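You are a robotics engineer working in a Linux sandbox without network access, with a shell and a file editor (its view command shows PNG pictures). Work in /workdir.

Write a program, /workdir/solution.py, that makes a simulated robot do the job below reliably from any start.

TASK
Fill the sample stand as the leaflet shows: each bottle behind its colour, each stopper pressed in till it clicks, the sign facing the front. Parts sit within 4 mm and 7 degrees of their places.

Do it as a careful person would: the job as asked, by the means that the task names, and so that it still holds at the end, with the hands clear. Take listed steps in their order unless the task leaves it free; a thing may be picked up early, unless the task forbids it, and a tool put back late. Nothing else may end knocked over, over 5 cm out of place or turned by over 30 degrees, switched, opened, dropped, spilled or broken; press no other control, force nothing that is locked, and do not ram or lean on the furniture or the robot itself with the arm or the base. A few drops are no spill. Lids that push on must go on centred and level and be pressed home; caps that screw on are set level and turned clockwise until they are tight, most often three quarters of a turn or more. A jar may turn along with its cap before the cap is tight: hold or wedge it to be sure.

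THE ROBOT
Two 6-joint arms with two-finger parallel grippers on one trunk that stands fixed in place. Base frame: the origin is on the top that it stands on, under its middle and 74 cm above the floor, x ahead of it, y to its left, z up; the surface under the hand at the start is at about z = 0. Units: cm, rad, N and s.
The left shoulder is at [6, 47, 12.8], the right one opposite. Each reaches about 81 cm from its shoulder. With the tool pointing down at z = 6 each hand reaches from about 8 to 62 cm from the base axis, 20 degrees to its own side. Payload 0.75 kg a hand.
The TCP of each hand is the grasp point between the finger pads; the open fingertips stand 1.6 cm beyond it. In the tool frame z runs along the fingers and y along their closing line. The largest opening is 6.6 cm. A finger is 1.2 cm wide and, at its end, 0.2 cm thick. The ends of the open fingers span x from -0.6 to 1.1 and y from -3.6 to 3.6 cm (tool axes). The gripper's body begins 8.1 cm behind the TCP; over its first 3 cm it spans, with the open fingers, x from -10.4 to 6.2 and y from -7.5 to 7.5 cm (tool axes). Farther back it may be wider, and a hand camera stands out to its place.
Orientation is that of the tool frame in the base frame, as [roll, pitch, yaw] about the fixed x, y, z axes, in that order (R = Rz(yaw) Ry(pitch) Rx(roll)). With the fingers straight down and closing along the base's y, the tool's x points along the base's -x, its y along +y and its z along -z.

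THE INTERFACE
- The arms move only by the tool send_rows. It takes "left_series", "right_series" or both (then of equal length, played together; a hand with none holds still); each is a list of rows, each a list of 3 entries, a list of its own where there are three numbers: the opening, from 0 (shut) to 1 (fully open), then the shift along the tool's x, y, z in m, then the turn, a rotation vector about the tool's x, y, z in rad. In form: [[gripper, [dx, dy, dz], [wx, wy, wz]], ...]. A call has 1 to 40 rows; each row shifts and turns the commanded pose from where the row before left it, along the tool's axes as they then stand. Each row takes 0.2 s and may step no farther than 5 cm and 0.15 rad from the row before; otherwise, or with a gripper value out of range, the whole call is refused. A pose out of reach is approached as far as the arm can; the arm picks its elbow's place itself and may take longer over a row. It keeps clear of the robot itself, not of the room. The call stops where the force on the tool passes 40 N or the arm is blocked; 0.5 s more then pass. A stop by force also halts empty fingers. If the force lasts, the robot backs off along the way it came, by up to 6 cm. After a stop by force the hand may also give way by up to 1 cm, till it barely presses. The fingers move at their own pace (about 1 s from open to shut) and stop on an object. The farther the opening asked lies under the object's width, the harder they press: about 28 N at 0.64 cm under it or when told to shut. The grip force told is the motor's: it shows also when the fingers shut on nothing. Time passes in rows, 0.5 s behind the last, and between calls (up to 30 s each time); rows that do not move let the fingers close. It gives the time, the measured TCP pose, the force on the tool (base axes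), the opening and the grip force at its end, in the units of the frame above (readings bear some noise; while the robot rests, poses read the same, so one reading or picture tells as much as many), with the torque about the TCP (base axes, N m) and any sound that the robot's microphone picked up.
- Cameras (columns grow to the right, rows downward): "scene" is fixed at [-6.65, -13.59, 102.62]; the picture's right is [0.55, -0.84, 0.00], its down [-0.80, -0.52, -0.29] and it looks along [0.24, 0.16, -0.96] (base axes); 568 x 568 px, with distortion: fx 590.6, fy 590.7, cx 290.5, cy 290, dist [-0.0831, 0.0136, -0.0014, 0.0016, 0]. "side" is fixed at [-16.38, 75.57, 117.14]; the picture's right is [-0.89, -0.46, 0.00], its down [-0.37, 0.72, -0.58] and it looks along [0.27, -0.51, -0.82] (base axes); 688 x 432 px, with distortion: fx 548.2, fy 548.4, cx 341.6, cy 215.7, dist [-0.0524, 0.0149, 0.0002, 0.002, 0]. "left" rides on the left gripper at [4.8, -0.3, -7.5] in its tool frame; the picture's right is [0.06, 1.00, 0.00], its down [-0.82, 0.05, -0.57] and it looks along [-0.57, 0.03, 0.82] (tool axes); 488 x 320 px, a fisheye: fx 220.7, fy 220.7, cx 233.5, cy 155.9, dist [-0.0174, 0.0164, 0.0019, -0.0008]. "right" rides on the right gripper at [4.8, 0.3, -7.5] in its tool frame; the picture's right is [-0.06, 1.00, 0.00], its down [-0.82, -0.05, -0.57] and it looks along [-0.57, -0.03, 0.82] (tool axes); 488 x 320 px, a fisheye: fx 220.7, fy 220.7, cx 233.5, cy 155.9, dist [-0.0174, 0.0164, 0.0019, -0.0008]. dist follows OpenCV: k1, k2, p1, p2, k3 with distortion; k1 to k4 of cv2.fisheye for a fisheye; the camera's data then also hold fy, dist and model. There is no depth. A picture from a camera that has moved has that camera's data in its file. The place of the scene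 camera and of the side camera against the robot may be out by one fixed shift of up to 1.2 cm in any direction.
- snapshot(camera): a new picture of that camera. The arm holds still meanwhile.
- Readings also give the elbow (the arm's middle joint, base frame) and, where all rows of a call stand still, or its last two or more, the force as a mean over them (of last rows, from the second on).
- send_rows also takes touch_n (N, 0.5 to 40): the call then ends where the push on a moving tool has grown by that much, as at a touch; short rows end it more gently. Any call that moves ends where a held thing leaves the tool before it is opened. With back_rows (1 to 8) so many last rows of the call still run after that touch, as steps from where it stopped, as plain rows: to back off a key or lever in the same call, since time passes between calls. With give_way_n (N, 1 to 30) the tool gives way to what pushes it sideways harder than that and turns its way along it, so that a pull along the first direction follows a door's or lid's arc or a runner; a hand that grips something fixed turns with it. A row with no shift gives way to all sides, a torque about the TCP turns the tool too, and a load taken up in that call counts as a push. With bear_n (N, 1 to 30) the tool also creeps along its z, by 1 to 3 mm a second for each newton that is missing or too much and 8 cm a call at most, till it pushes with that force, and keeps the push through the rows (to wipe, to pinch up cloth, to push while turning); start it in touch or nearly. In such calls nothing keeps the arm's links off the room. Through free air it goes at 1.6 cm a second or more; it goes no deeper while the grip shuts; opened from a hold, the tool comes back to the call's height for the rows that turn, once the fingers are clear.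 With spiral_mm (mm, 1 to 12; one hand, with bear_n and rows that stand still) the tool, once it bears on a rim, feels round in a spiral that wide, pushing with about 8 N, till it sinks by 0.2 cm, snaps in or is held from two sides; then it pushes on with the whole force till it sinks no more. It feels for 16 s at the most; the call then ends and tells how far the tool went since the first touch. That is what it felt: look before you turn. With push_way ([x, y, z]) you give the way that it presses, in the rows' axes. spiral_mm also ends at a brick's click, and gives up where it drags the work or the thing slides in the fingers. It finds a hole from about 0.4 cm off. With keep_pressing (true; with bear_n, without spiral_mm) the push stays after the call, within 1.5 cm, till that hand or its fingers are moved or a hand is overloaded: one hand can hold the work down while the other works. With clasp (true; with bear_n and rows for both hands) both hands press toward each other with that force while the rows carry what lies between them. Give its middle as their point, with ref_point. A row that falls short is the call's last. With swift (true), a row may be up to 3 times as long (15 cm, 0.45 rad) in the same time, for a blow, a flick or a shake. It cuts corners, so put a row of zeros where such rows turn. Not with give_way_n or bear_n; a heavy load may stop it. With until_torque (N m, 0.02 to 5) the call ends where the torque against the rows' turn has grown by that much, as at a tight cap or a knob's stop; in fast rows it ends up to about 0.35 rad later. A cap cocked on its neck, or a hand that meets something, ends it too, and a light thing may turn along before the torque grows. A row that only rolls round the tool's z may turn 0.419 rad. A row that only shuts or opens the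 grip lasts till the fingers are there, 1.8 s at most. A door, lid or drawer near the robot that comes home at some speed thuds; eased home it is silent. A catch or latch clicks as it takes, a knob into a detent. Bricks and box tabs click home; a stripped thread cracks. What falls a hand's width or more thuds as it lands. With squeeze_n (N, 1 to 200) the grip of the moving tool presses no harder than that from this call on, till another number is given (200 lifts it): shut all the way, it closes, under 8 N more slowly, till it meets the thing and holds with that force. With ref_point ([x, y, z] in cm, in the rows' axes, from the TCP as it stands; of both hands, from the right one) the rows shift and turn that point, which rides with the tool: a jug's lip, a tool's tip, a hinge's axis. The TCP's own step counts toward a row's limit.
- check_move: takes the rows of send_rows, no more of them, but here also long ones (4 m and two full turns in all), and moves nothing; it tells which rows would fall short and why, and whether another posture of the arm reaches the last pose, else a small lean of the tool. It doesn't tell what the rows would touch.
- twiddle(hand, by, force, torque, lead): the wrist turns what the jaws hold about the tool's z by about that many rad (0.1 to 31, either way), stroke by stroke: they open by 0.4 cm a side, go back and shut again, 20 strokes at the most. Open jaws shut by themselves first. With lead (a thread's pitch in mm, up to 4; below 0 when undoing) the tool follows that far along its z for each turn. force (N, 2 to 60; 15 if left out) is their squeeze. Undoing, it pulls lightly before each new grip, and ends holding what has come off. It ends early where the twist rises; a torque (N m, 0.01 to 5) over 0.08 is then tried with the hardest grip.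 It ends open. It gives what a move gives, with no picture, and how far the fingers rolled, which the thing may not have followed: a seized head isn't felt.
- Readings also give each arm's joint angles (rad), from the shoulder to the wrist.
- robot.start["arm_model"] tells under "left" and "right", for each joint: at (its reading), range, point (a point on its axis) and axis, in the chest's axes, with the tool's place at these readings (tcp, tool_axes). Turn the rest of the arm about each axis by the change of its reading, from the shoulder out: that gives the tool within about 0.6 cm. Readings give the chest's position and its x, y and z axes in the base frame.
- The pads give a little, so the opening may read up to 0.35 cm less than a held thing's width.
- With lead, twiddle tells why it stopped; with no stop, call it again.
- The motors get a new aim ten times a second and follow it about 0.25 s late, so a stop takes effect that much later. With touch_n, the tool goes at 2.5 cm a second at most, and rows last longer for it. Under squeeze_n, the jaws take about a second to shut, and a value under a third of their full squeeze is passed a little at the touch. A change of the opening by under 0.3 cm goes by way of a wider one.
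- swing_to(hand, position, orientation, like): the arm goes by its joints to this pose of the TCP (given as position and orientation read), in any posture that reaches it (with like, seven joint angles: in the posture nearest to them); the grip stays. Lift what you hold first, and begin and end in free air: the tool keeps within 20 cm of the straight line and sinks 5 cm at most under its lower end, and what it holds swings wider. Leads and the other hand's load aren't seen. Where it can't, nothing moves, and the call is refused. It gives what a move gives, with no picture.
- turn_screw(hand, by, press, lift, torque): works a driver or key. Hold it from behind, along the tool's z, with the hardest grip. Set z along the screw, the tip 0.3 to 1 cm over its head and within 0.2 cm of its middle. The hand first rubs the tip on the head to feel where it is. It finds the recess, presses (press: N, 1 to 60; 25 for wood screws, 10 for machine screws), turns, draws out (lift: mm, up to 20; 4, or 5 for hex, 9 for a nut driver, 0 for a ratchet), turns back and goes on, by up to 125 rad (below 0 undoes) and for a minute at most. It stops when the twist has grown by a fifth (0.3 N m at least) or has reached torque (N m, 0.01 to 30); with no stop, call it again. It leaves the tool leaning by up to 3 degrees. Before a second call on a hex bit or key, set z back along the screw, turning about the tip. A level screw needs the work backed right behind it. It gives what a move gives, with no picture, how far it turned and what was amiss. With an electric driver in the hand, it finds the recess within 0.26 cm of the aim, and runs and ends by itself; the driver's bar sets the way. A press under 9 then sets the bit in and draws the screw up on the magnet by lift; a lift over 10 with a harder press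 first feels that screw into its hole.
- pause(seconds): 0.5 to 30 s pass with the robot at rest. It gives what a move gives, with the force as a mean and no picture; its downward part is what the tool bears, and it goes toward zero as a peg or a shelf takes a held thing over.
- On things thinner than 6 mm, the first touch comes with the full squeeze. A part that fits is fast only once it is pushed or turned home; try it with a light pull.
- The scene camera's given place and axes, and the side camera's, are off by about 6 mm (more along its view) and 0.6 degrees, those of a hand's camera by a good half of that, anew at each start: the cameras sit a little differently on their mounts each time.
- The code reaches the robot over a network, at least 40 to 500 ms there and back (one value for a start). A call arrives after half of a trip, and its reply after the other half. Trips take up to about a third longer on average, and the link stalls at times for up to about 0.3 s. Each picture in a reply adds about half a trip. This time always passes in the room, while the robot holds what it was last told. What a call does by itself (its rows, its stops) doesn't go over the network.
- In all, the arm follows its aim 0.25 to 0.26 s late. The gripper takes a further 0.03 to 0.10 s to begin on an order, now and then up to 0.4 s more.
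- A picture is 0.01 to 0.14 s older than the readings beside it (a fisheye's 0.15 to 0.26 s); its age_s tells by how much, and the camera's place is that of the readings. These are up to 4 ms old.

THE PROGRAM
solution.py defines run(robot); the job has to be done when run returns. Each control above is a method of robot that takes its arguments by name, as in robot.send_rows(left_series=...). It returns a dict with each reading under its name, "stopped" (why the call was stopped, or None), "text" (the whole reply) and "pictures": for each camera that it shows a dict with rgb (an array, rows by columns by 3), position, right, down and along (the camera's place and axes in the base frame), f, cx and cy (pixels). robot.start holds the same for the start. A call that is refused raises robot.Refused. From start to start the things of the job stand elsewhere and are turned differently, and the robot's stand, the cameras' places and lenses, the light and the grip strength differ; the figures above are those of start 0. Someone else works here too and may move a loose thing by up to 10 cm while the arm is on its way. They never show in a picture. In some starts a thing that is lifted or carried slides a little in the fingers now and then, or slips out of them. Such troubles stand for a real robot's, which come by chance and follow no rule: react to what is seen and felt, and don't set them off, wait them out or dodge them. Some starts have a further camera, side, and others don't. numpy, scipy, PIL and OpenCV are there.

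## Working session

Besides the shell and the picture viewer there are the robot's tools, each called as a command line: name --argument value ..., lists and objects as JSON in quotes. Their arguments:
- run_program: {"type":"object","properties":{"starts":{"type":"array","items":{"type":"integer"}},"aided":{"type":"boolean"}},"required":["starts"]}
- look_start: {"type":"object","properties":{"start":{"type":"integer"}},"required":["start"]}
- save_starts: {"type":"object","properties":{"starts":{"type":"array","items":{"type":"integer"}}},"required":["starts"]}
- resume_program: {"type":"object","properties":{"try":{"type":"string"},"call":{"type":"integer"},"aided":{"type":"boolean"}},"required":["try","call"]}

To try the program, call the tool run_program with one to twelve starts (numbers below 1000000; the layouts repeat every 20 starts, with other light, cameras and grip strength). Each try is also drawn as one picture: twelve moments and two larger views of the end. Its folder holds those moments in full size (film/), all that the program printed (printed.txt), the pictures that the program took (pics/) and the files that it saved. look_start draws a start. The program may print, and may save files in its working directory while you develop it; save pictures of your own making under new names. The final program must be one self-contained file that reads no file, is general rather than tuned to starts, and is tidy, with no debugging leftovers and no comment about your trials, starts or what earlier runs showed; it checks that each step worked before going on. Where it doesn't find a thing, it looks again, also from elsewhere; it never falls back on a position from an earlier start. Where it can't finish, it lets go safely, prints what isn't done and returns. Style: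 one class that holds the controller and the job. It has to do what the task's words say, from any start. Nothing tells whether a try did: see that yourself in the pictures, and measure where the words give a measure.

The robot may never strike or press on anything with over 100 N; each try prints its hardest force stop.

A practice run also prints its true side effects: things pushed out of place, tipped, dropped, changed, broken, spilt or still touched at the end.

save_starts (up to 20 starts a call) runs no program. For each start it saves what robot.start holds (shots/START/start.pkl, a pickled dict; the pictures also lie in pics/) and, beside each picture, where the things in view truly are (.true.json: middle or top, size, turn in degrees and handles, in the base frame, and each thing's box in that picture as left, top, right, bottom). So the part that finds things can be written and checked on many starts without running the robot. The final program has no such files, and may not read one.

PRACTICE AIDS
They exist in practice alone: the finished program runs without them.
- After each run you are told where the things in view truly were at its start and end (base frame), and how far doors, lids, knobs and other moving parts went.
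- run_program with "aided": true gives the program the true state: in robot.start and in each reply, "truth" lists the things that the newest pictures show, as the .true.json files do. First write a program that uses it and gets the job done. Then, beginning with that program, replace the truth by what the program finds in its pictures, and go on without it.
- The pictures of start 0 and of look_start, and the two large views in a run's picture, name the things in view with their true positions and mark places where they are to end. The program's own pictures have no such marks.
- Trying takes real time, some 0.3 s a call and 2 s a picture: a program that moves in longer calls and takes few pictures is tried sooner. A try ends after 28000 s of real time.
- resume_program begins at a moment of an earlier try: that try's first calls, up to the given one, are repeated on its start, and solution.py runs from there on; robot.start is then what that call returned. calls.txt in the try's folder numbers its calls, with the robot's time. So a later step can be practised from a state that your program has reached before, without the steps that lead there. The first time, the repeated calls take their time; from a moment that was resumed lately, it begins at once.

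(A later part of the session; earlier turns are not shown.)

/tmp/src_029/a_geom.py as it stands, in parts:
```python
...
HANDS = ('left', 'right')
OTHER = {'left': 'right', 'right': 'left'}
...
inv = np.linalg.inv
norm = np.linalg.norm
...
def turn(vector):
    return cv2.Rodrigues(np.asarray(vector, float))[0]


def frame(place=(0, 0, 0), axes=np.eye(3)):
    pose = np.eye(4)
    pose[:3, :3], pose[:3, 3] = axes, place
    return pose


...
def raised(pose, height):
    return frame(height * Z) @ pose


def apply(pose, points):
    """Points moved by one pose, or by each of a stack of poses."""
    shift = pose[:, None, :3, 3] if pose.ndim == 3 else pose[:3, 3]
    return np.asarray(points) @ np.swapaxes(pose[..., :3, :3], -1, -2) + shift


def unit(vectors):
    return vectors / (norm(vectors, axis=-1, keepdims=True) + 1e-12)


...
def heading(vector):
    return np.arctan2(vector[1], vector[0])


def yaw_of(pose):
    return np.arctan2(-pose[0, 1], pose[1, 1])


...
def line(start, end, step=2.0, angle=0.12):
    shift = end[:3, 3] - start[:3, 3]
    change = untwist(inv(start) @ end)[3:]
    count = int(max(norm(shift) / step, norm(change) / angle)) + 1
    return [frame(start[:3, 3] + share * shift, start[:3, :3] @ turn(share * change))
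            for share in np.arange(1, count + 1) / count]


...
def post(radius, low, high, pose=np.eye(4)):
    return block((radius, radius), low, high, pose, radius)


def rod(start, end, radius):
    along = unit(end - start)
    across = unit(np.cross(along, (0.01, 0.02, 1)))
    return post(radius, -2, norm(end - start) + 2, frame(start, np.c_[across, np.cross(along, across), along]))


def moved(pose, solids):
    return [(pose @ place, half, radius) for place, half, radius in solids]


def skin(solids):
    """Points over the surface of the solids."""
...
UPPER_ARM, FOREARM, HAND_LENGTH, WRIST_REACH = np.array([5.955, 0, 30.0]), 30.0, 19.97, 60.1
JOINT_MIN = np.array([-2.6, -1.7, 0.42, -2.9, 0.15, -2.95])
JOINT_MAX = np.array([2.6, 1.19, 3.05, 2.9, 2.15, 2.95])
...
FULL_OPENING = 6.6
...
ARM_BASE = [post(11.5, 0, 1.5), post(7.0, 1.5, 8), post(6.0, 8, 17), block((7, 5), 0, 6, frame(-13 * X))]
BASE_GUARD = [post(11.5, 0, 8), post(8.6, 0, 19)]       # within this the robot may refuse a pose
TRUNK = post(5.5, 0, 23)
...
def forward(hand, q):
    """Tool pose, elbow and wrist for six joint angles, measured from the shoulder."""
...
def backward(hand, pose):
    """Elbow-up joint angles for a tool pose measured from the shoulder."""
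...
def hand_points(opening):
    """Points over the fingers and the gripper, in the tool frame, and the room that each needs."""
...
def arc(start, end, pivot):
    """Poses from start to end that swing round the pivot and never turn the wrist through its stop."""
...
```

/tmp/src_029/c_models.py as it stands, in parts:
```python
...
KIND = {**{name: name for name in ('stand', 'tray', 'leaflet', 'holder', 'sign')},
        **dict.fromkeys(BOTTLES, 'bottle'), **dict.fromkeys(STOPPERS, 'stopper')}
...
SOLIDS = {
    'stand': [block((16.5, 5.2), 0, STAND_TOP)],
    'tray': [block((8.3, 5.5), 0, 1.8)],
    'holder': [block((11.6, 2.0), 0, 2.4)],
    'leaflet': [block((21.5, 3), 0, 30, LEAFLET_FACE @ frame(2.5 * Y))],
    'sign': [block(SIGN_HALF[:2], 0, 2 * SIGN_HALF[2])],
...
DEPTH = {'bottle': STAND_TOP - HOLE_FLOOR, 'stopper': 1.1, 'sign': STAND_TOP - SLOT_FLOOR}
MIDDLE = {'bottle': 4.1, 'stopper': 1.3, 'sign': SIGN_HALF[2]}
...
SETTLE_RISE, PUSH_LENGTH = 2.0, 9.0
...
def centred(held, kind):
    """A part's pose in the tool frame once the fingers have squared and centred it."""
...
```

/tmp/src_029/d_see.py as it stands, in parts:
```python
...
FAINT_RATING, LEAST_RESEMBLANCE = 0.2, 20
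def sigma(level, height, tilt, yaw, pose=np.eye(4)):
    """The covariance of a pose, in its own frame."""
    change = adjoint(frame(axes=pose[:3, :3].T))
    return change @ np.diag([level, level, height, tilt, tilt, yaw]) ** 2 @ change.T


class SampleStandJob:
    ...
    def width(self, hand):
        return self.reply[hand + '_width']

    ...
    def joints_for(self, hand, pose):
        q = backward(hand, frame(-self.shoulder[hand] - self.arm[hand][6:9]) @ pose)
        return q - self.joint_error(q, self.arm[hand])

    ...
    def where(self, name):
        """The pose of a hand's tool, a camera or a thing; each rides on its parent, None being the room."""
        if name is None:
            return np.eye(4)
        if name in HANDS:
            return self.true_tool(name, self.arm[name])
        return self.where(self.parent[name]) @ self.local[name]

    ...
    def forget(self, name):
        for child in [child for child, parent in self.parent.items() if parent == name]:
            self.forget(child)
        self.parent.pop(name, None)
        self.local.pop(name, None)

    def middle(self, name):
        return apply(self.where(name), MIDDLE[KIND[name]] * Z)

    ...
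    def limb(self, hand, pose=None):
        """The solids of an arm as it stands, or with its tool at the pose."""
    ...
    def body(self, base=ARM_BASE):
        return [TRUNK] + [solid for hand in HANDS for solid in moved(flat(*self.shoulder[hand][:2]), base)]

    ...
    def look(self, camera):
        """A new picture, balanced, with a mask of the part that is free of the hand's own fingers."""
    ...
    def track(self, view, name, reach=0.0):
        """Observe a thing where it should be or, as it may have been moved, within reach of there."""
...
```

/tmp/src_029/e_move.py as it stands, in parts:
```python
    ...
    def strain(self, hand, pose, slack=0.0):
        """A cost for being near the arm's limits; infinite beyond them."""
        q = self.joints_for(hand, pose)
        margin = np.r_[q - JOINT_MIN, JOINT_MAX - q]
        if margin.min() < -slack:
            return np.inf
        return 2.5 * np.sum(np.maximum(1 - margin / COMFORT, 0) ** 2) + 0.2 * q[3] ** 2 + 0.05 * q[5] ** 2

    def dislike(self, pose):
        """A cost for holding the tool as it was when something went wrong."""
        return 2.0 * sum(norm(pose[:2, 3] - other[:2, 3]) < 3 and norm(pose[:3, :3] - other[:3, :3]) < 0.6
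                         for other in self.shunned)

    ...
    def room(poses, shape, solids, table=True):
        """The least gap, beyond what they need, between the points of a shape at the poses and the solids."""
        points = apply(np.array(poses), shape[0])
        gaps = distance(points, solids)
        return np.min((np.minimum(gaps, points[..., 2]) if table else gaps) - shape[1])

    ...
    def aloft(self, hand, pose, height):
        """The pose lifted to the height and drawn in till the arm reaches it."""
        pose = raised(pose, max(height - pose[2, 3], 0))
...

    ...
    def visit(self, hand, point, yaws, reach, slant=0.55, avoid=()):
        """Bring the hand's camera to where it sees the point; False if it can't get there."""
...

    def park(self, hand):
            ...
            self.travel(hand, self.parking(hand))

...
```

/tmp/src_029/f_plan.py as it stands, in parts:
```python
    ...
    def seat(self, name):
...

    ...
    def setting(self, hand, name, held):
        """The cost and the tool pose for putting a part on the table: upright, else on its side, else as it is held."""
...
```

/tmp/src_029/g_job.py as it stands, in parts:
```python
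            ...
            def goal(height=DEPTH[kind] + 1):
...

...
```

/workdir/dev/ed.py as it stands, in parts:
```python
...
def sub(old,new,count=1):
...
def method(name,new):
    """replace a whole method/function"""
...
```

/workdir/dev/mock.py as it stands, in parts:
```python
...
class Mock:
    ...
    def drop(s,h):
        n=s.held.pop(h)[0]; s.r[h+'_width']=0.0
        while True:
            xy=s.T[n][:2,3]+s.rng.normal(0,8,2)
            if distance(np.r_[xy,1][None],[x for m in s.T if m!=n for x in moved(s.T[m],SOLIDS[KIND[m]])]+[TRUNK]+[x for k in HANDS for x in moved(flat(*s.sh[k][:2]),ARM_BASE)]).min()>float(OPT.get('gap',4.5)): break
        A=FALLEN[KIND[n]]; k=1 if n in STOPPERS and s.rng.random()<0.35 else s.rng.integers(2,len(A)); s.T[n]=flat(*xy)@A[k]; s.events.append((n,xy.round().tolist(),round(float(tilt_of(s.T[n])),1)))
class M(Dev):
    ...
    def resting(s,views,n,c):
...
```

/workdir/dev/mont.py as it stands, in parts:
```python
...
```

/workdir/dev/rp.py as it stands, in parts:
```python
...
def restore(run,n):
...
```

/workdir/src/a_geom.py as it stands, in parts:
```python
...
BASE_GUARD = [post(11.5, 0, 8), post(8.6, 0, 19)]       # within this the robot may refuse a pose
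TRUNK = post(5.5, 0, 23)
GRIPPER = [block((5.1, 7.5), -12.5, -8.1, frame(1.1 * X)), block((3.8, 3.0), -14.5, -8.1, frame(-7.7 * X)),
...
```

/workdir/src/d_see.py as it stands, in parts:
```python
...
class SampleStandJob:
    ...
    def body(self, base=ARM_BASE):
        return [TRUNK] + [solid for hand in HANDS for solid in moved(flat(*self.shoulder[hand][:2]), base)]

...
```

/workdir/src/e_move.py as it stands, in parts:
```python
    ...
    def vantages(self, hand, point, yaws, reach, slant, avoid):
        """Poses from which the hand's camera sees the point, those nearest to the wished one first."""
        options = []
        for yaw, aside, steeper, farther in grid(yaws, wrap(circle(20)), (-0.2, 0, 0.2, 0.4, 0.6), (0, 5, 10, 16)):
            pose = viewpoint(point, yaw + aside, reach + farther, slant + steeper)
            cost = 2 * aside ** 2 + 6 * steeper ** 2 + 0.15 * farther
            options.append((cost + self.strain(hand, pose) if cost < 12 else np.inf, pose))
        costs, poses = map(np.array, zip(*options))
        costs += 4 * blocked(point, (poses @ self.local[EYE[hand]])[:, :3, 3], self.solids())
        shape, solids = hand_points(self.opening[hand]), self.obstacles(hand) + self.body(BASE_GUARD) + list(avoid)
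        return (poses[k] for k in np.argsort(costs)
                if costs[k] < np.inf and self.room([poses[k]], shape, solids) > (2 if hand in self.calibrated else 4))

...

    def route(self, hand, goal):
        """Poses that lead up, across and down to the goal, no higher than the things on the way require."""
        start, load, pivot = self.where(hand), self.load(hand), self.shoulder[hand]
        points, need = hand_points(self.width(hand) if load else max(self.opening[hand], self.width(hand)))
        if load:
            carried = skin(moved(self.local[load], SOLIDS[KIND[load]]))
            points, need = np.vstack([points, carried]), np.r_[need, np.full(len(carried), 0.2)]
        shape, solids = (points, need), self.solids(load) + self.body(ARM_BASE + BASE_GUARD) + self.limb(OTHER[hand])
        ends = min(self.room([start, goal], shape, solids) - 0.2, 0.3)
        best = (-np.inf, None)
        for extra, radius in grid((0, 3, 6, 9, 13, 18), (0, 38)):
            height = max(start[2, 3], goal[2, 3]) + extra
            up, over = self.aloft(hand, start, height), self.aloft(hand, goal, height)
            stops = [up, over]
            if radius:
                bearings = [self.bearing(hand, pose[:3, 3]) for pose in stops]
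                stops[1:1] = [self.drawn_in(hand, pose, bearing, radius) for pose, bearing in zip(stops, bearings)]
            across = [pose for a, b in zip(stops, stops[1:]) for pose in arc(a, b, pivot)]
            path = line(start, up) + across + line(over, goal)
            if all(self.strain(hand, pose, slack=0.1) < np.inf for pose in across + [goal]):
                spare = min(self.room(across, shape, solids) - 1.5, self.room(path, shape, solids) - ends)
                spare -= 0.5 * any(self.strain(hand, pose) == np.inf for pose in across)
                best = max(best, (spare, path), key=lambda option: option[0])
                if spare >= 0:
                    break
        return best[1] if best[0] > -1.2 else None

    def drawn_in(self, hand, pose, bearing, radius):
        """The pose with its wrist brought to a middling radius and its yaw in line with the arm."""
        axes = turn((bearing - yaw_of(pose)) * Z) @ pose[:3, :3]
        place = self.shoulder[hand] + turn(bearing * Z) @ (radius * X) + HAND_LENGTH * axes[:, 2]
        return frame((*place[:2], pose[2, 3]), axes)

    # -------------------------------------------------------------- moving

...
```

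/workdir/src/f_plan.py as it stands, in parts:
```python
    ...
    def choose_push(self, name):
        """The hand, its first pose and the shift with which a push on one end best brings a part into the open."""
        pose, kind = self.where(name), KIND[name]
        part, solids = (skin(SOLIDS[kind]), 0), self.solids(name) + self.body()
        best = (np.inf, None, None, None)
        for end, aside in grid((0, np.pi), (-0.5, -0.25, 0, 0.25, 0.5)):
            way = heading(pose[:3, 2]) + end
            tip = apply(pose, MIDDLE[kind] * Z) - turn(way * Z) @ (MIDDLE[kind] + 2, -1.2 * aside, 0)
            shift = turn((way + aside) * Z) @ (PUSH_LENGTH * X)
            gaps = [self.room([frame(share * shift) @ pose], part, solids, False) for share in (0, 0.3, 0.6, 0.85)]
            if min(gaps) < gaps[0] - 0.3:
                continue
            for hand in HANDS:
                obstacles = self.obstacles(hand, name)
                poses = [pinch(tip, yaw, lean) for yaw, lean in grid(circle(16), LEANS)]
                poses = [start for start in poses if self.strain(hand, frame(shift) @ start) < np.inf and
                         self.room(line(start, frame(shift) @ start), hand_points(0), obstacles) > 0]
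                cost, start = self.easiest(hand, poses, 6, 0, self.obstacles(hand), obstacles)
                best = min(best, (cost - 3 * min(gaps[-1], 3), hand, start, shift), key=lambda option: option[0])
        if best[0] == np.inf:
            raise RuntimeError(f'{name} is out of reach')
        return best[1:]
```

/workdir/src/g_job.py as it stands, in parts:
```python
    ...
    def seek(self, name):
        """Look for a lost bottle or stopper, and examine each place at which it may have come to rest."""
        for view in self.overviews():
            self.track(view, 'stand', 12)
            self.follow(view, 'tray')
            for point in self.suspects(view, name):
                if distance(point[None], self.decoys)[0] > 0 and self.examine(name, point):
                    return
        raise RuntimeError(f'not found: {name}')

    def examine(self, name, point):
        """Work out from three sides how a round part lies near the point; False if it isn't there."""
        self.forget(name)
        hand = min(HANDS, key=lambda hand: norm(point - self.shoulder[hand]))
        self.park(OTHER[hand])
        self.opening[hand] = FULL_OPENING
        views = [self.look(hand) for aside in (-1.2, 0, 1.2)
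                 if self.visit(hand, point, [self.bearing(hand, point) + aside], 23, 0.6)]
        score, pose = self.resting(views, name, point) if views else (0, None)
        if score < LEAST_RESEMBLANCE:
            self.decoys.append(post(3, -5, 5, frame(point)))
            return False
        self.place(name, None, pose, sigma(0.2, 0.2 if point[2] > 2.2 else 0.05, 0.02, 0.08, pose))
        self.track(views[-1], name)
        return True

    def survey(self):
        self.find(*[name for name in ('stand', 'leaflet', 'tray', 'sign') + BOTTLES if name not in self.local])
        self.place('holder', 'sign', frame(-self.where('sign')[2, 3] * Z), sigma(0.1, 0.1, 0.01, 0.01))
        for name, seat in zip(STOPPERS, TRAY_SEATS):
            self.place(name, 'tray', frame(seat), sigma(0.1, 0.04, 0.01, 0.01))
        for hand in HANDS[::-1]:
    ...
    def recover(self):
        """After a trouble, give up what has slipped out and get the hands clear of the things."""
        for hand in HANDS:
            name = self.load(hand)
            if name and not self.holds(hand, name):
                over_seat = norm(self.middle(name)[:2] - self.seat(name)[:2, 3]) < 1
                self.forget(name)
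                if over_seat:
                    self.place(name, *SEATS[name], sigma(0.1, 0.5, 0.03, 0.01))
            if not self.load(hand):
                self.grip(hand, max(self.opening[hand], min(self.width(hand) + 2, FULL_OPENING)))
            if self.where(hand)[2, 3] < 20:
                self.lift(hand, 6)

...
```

```bash
cd /workdir; python - <<'E'
exec(open('dev/ed.py').read())
sub("TRUNK = post(5.5, 0, 23)","TRUNK = [post(5.5, 0, 23), rod(9 * Z, 60 * Z - 17 * X, 4)]")
sub("return [TRUNK] + [solid","return TRUNK + [solid")
sub("options.append((cost + self.strain(hand, pose) if cost < 12 else np.inf, pose))","options.append((cost + self.strain(hand, pose) + self.dislike(pose) if cost < 12 else np.inf, pose))")
method('route','''
    def route(self, hand, goal):
        """Poses that lead up, across and down to the goal, no higher than the things on the way require."""
        start, load = self.where(hand), self.load(hand)
        points, need = hand_points(self.width(hand) if load else max(self.opening[hand], self.width(hand)))
        if load:
            carried = skin(moved(self.local[load], SOLIDS[KIND[load]]))
            points, need = np.vstack([points, carried]), np.r_[need, np.full(len(carried), 0.2)]
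        shape, solids = (points, need), self.solids(load) + self.body(ARM_BASE + BASE_GUARD) + self.limb(OTHER[hand])
        ends = min(self.room([start, goal], shape, solids) - 0.2, 0.3)
        best = (-np.inf, None)
        for up, across in self.crossings(hand, start, goal):
            path = line(start, up) + across + line(across[-1], goal)
            if all(self.strain(hand, pose, slack=0.1) < np.inf for pose in across + [goal]):
                spare = min(self.room(across, shape, solids) - 1.5, self.room(path, shape, solids) - ends)
                spare -= 0.5 * any(self.strain(hand, pose) == np.inf for pose in across)
                best = max(best, (spare, path), key=lambda option: option[0])
                if spare >= 0:
                    break
        return best[1] if best[0] > -1.2 else None

    def crossings(self, hand, start, goal):
        """Pairs of a pose over the start and a way from there to over the goal, the plainest first."""
        pivot, lowest = self.shoulder[hand], max(start[2, 3], goal[2, 3])
        ends = [[self.aloft(hand, pose, lowest + extra) for pose in (start, goal)] for extra in (0, 3, 6, 9, 13, 18)]
        for up, over in ends:
            yield up, arc(up, over, pivot)
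            first, last = self.drawn_in(hand, up), self.drawn_in(hand, over)
            yield up, arc(up, first, pivot) + arc(first, last, pivot) + arc(last, over, pivot)
        for up, over in ends:
            first, last = (backward(hand, frame(-pivot) @ pose) for pose in (up, over))
            joints = np.linspace(first, last, int(abs(last - first).sum() / 0.15) + 2)
            yield up, [frame(pivot) @ forward(hand, q)[0] for q in joints]
''')
method('drawn_in','''
    def drawn_in(self, hand, pose):
        """The pose with its wrist brought to a middling radius and its yaw in line with the arm."""
        bearing = self.bearing(hand, pose[:3, 3])
        axes = turn((bearing - yaw_of(pose)) * Z) @ pose[:3, :3]
        place = self.shoulder[hand] + turn(bearing * Z) @ (38 * X) + HAND_LENGTH * axes[:, 2]
        return frame((*place[:2], pose[2, 3]), axes)
''')
sub("""            way = heading(pose[:3, 2]) + end
            tip = apply(pose, MIDDLE[kind] * Z) - turn(way * Z) @ (MIDDLE[kind] + 2, -1.2 * aside, 0)
            shift = turn((way + aside) * Z) @ (PUSH_LENGTH * X)
""","""            way = heading(pose[:3, 2]) + end
            shift = turn((way + aside) * Z) @ (PUSH_LENGTH * X)
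            tip = self.middle(name) - turn(way * Z) @ (MIDDLE[kind] * X) - 2.2 * unit(shift)
""")
sub("""                over_seat = norm(self.middle(name)[:2] - self.seat(name)[:2, 3]) < 1
                self.forget(name)
                if over_seat:
""","""                at_seat = norm(self.where(name)[:3, 3] - self.seat(name)[:3, 3]) < DEPTH[KIND[name]] + 1.5
                self.forget(name)
                if at_seat:
""")
method('examine','''
    def examine(self, name, point):
        """Work out from three sides how a round part lies near the point; False if it isn't there."""
        self.forget(name)
        hand = min(HANDS, key=lambda hand: norm(point - self.shoulder[hand]))
        self.park(OTHER[hand])
        self.opening[hand] = FULL_OPENING
        views = [self.look(hand) for aside in (-1.2, 0, 1.2)
                 if self.visit(hand, point, [self.bearing(hand, point) + aside], 23, 0.6)]
        score, pose = self.resting(views, name, point) if views else (0, None)
        if score > LEAST_RESEMBLANCE:
            self.place(name, None, pose, sigma(0.2, 0.2 if pose[2, 3] > 3 else 0.05, 0.02, 0.08, pose))
            if self.track(views[-1], name):
                return True
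            self.visit(hand, self.middle(name), [self.bearing(hand, point)], 20)
            if self.track(self.look(hand), name):
                return True
            self.forget(name)
        self.decoys.append(post(3, -5, 5, frame(point)))
        return False
''')
sub("""        raise RuntimeError(f'not found: {name}')
""","""        self.decoys = []
        raise RuntimeError(f'not found: {name}')
""")
sub("0.2 if pose[2, 3] > 3 else 0.05","0.2 if self.middle_height > 2.2 else 0.05") if 0 else None
sub("sigma(0.2, 0.2 if pose[2, 3] > 3 else 0.05, 0.02, 0.08, pose)","sigma(0.2, 0.1, 0.02, 0.08, pose)")
s=open('dev/mock.py').read().replace("+[TRUNK]+","+TRUNK+"); open('dev/mock.py','w').write(s)
E
cat > /tmp/a.py <<'E'
exec(open('/workdir/dev/rp.py').read().split("if __name__")[0])
log,states=load('030_start319')
j,v=restore('030_start319',415); j.shunned=[]
j.reply=log[416][2]; held=inv(j.where('left'))@j.where('black'); j.reply=log[418][2]; j.opening['left']=0
j.place('black','left',centred(held,'bottle'),np.zeros((6,6)))
print(j.joints('left'))
c,pose=j.setting('left','black',j.local['black']); print(c,pose[:3,3],yaw_of(pose),j.joints_for('left',pose))
for up,ac in j.crossings('left',j.where('left'),raised(pose,5)):
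    Q=np.array([j.joints_for('left',p) for p in ac]); print(up[2,3].round(),len(ac),np.minimum(Q-JOINT_MIN,JOINT_MAX-Q).min(0))
print(j.route('left',raised(pose,5)) is not None)
E
python /tmp/a.py
```

```text
[ 0.13  0.68  1.36  0.52  1.92 -2.41]
0.5849569567804827 [12.25  3.61  5.35] 1.1780972450961726 [1.28 0.21 2.07 0.8  0.53 1.82]
10.0 42 [1.32 0.56 0.94 2.22 0.28 0.65]
10.0 63 [ 1.14  0.57  0.96 -0.18 -0.12 -0.16]
13.0 42 [1.32 0.6  0.9  2.22 0.22 0.7 ]
13.0 63 [ 1.14  0.61  0.92  1.67 -0.1   0.73]
16.0 42 [1.32 0.63 0.85 2.23 0.15 0.74]
16.0 63 [ 1.14  0.65  0.87  1.83 -0.01  0.74]
19.0 42 [1.32 0.66 0.79 2.22 0.09 0.67]
19.0 63 [1.14 0.67 0.81 1.91 0.08 0.67]
23.0 42 [ 1.32  0.67  0.68  2.19 -0.    0.6 ]
23.0 63 [1.14 0.69 0.71 1.97 0.01 0.6 ]
28.0 42 [ 1.32  0.66  0.5   2.12 -0.13  0.52]
28.0 63 [ 1.14  0.68  0.53  1.99 -0.15  0.52]
10.0 57 [1.32 0.55 0.92 2.28 0.18 0.57]
13.0 56 [1.32 0.59 0.88 2.34 0.12 0.62]
16.0 57 [1.32 0.62 0.83 2.32 0.05 0.68]
19.0 57 [ 1.32  0.64  0.77  2.29 -0.02  0.67]
23.0 57 [ 1.32  0.66  0.66  2.23 -0.11  0.6 ]
28.0 58 [ 1.32  0.65  0.47  2.12 -0.23  0.52]
False
```

```bash
cd /workdir; ls; wc -l src/*; cat dev/build.sh; cat /tmp/a.py; diff -r src /tmp/src_029 | head -150
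```

```text
__pycache__
dev
old
pics
runs
shots
solution.py
src
start0
v
  280 src/a_geom.py
  201 src/b_cam.py
  293 src/c_models.py
  363 src/d_see.py
  218 src/e_move.py
  143 src/f_plan.py
  378 src/g_job.py
 1876 total
#!/bin/bash
# dev/build.sh [dev [extra files]]
cd /workdir
if [ "$1" = dev ]; then shift; cat src/*.py dev/wrap.py "$@" > solution.py; else cat src/*.py > solution.py; fi
python -m py_compile solution.py && wc -l solution.py
exec(open('/workdir/dev/rp.py').read().split("if __name__")[0])
log,states=load('030_start319')
j,v=restore('030_start319',415); j.shunned=[]
j.reply=log[416][2]; held=inv(j.where('left'))@j.where('black'); j.reply=log[418][2]; j.opening['left']=0
j.place('black','left',centred(held,'bottle'),np.zeros((6,6)))
print(j.joints('left'))
c,pose=j.setting('left','black',j.local['black']); print(c,pose[:3,3],yaw_of(pose),j.joints_for('left',pose))
for up,ac in j.crossings('left',j.where('left'),raised(pose,5)):
    Q=np.array([j.joints_for('left',p) for p in ac]); print(up[2,3].round(),len(ac),np.minimum(Q-JOINT_MIN,JOINT_MAX-Q).min(0))
print(j.route('left',raised(pose,5)) is not None)
diff -r src/a_geom.py /tmp/src_029/a_geom.py
181c181
< TRUNK = [post(5.5, 0, 23), rod(9 * Z, 60 * Z - 17 * X, 4)]
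---
> TRUNK = post(5.5, 0, 23)
diff -r src/d_see.py /tmp/src_029/d_see.py
162c162
<         return TRUNK + [solid for hand in HANDS for solid in moved(flat(*self.shoulder[hand][:2]), base)]
---
>         return [TRUNK] + [solid for hand in HANDS for solid in moved(flat(*self.shoulder[hand][:2]), base)]
diff -r src/e_move.py /tmp/src_029/e_move.py
57c57
<             options.append((cost + self.strain(hand, pose) + self.dislike(pose) if cost < 12 else np.inf, pose))
---
>             options.append((cost + self.strain(hand, pose) if cost < 12 else np.inf, pose))
78c78
<         start, load = self.where(hand), self.load(hand)
---
>         start, load, pivot = self.where(hand), self.load(hand), self.shoulder[hand]
86,87c86,94
<         for up, across in self.crossings(hand, start, goal):
<             path = line(start, up) + across + line(across[-1], goal)
---
>         for extra, radius in grid((0, 3, 6, 9, 13, 18), (0, 38)):
>             height = max(start[2, 3], goal[2, 3]) + extra
>             up, over = self.aloft(hand, start, height), self.aloft(hand, goal, height)
>             stops = [up, over]
>             if radius:
>                 bearings = [self.bearing(hand, pose[:3, 3]) for pose in stops]
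>                 stops[1:1] = [self.drawn_in(hand, pose, bearing, radius) for pose, bearing in zip(stops, bearings)]
>             across = [pose for a, b in zip(stops, stops[1:]) for pose in arc(a, b, pivot)]
>             path = line(start, up) + across + line(over, goal)
96,109c103
<     def crossings(self, hand, start, goal):
<         """Pairs of a pose over the start and a way from there to over the goal, the plainest first."""
<         pivot, lowest = self.shoulder[hand], max(start[2, 3], goal[2, 3])
<         ends = [[self.aloft(hand, pose, lowest + extra) for pose in (start, goal)] for extra in (0, 3, 6, 9, 13, 18)]
<         for up, over in ends:
<             yield up, arc(up, over, pivot)
<             first, last = self.drawn_in(hand, up), self.drawn_in(hand, over)
<             yield up, arc(up, first, pivot) + arc(first, last, pivot) + arc(last, over, pivot)
<         for up, over in ends:
<             first, last = (backward(hand, frame(-pivot) @ pose) for pose in (up, over))
<             joints = np.linspace(first, last, int(abs(last - first).sum() / 0.15) + 2)
<             yield up, [frame(pivot) @ forward(hand, q)[0] for q in joints]
< 
<     def drawn_in(self, hand, pose):
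---
>     def drawn_in(self, hand, pose, bearing, radius):
111d104
<         bearing = self.bearing(hand, pose[:3, 3])
113c106
<         place = self.shoulder[hand] + turn(bearing * Z) @ (38 * X) + HAND_LENGTH * axes[:, 2]
---
>         place = self.shoulder[hand] + turn(bearing * Z) @ (radius * X) + HAND_LENGTH * axes[:, 2]
diff -r src/f_plan.py /tmp/src_029/f_plan.py
127a128
>             tip = apply(pose, MIDDLE[kind] * Z) - turn(way * Z) @ (MIDDLE[kind] + 2, -1.2 * aside, 0)
129d129
<             tip = self.middle(name) - turn(way * Z) @ (MIDDLE[kind] * X) - 2.2 * unit(shift)
diff -r src/g_job.py /tmp/src_029/g_job.py
41d40
<         self.decoys = []
53,62c52,57
<         if score > LEAST_RESEMBLANCE:
<             self.place(name, None, pose, sigma(0.2, 0.1, 0.02, 0.08, pose))
<             if self.track(views[-1], name):
<                 return True
<             self.visit(hand, self.middle(name), [self.bearing(hand, point)], 20)
<             if self.track(self.look(hand), name):
<                 return True
<             self.forget(name)
<         self.decoys.append(post(3, -5, 5, frame(point)))
<         return False
---
>         if score < LEAST_RESEMBLANCE:
>             self.decoys.append(post(3, -5, 5, frame(point)))
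>             return False
>         self.place(name, None, pose, sigma(0.2, 0.2 if point[2] > 2.2 else 0.05, 0.02, 0.08, pose))
>         self.track(views[-1], name)
>         return True
328c323
<                 at_seat = norm(self.where(name)[:3, 3] - self.seat(name)[:3, 3]) < DEPTH[KIND[name]] + 1.5
---
>                 over_seat = norm(self.middle(name)[:2] - self.seat(name)[:2, 3]) < 1
330c325
<                 if at_seat:
---
>                 if over_seat:
```

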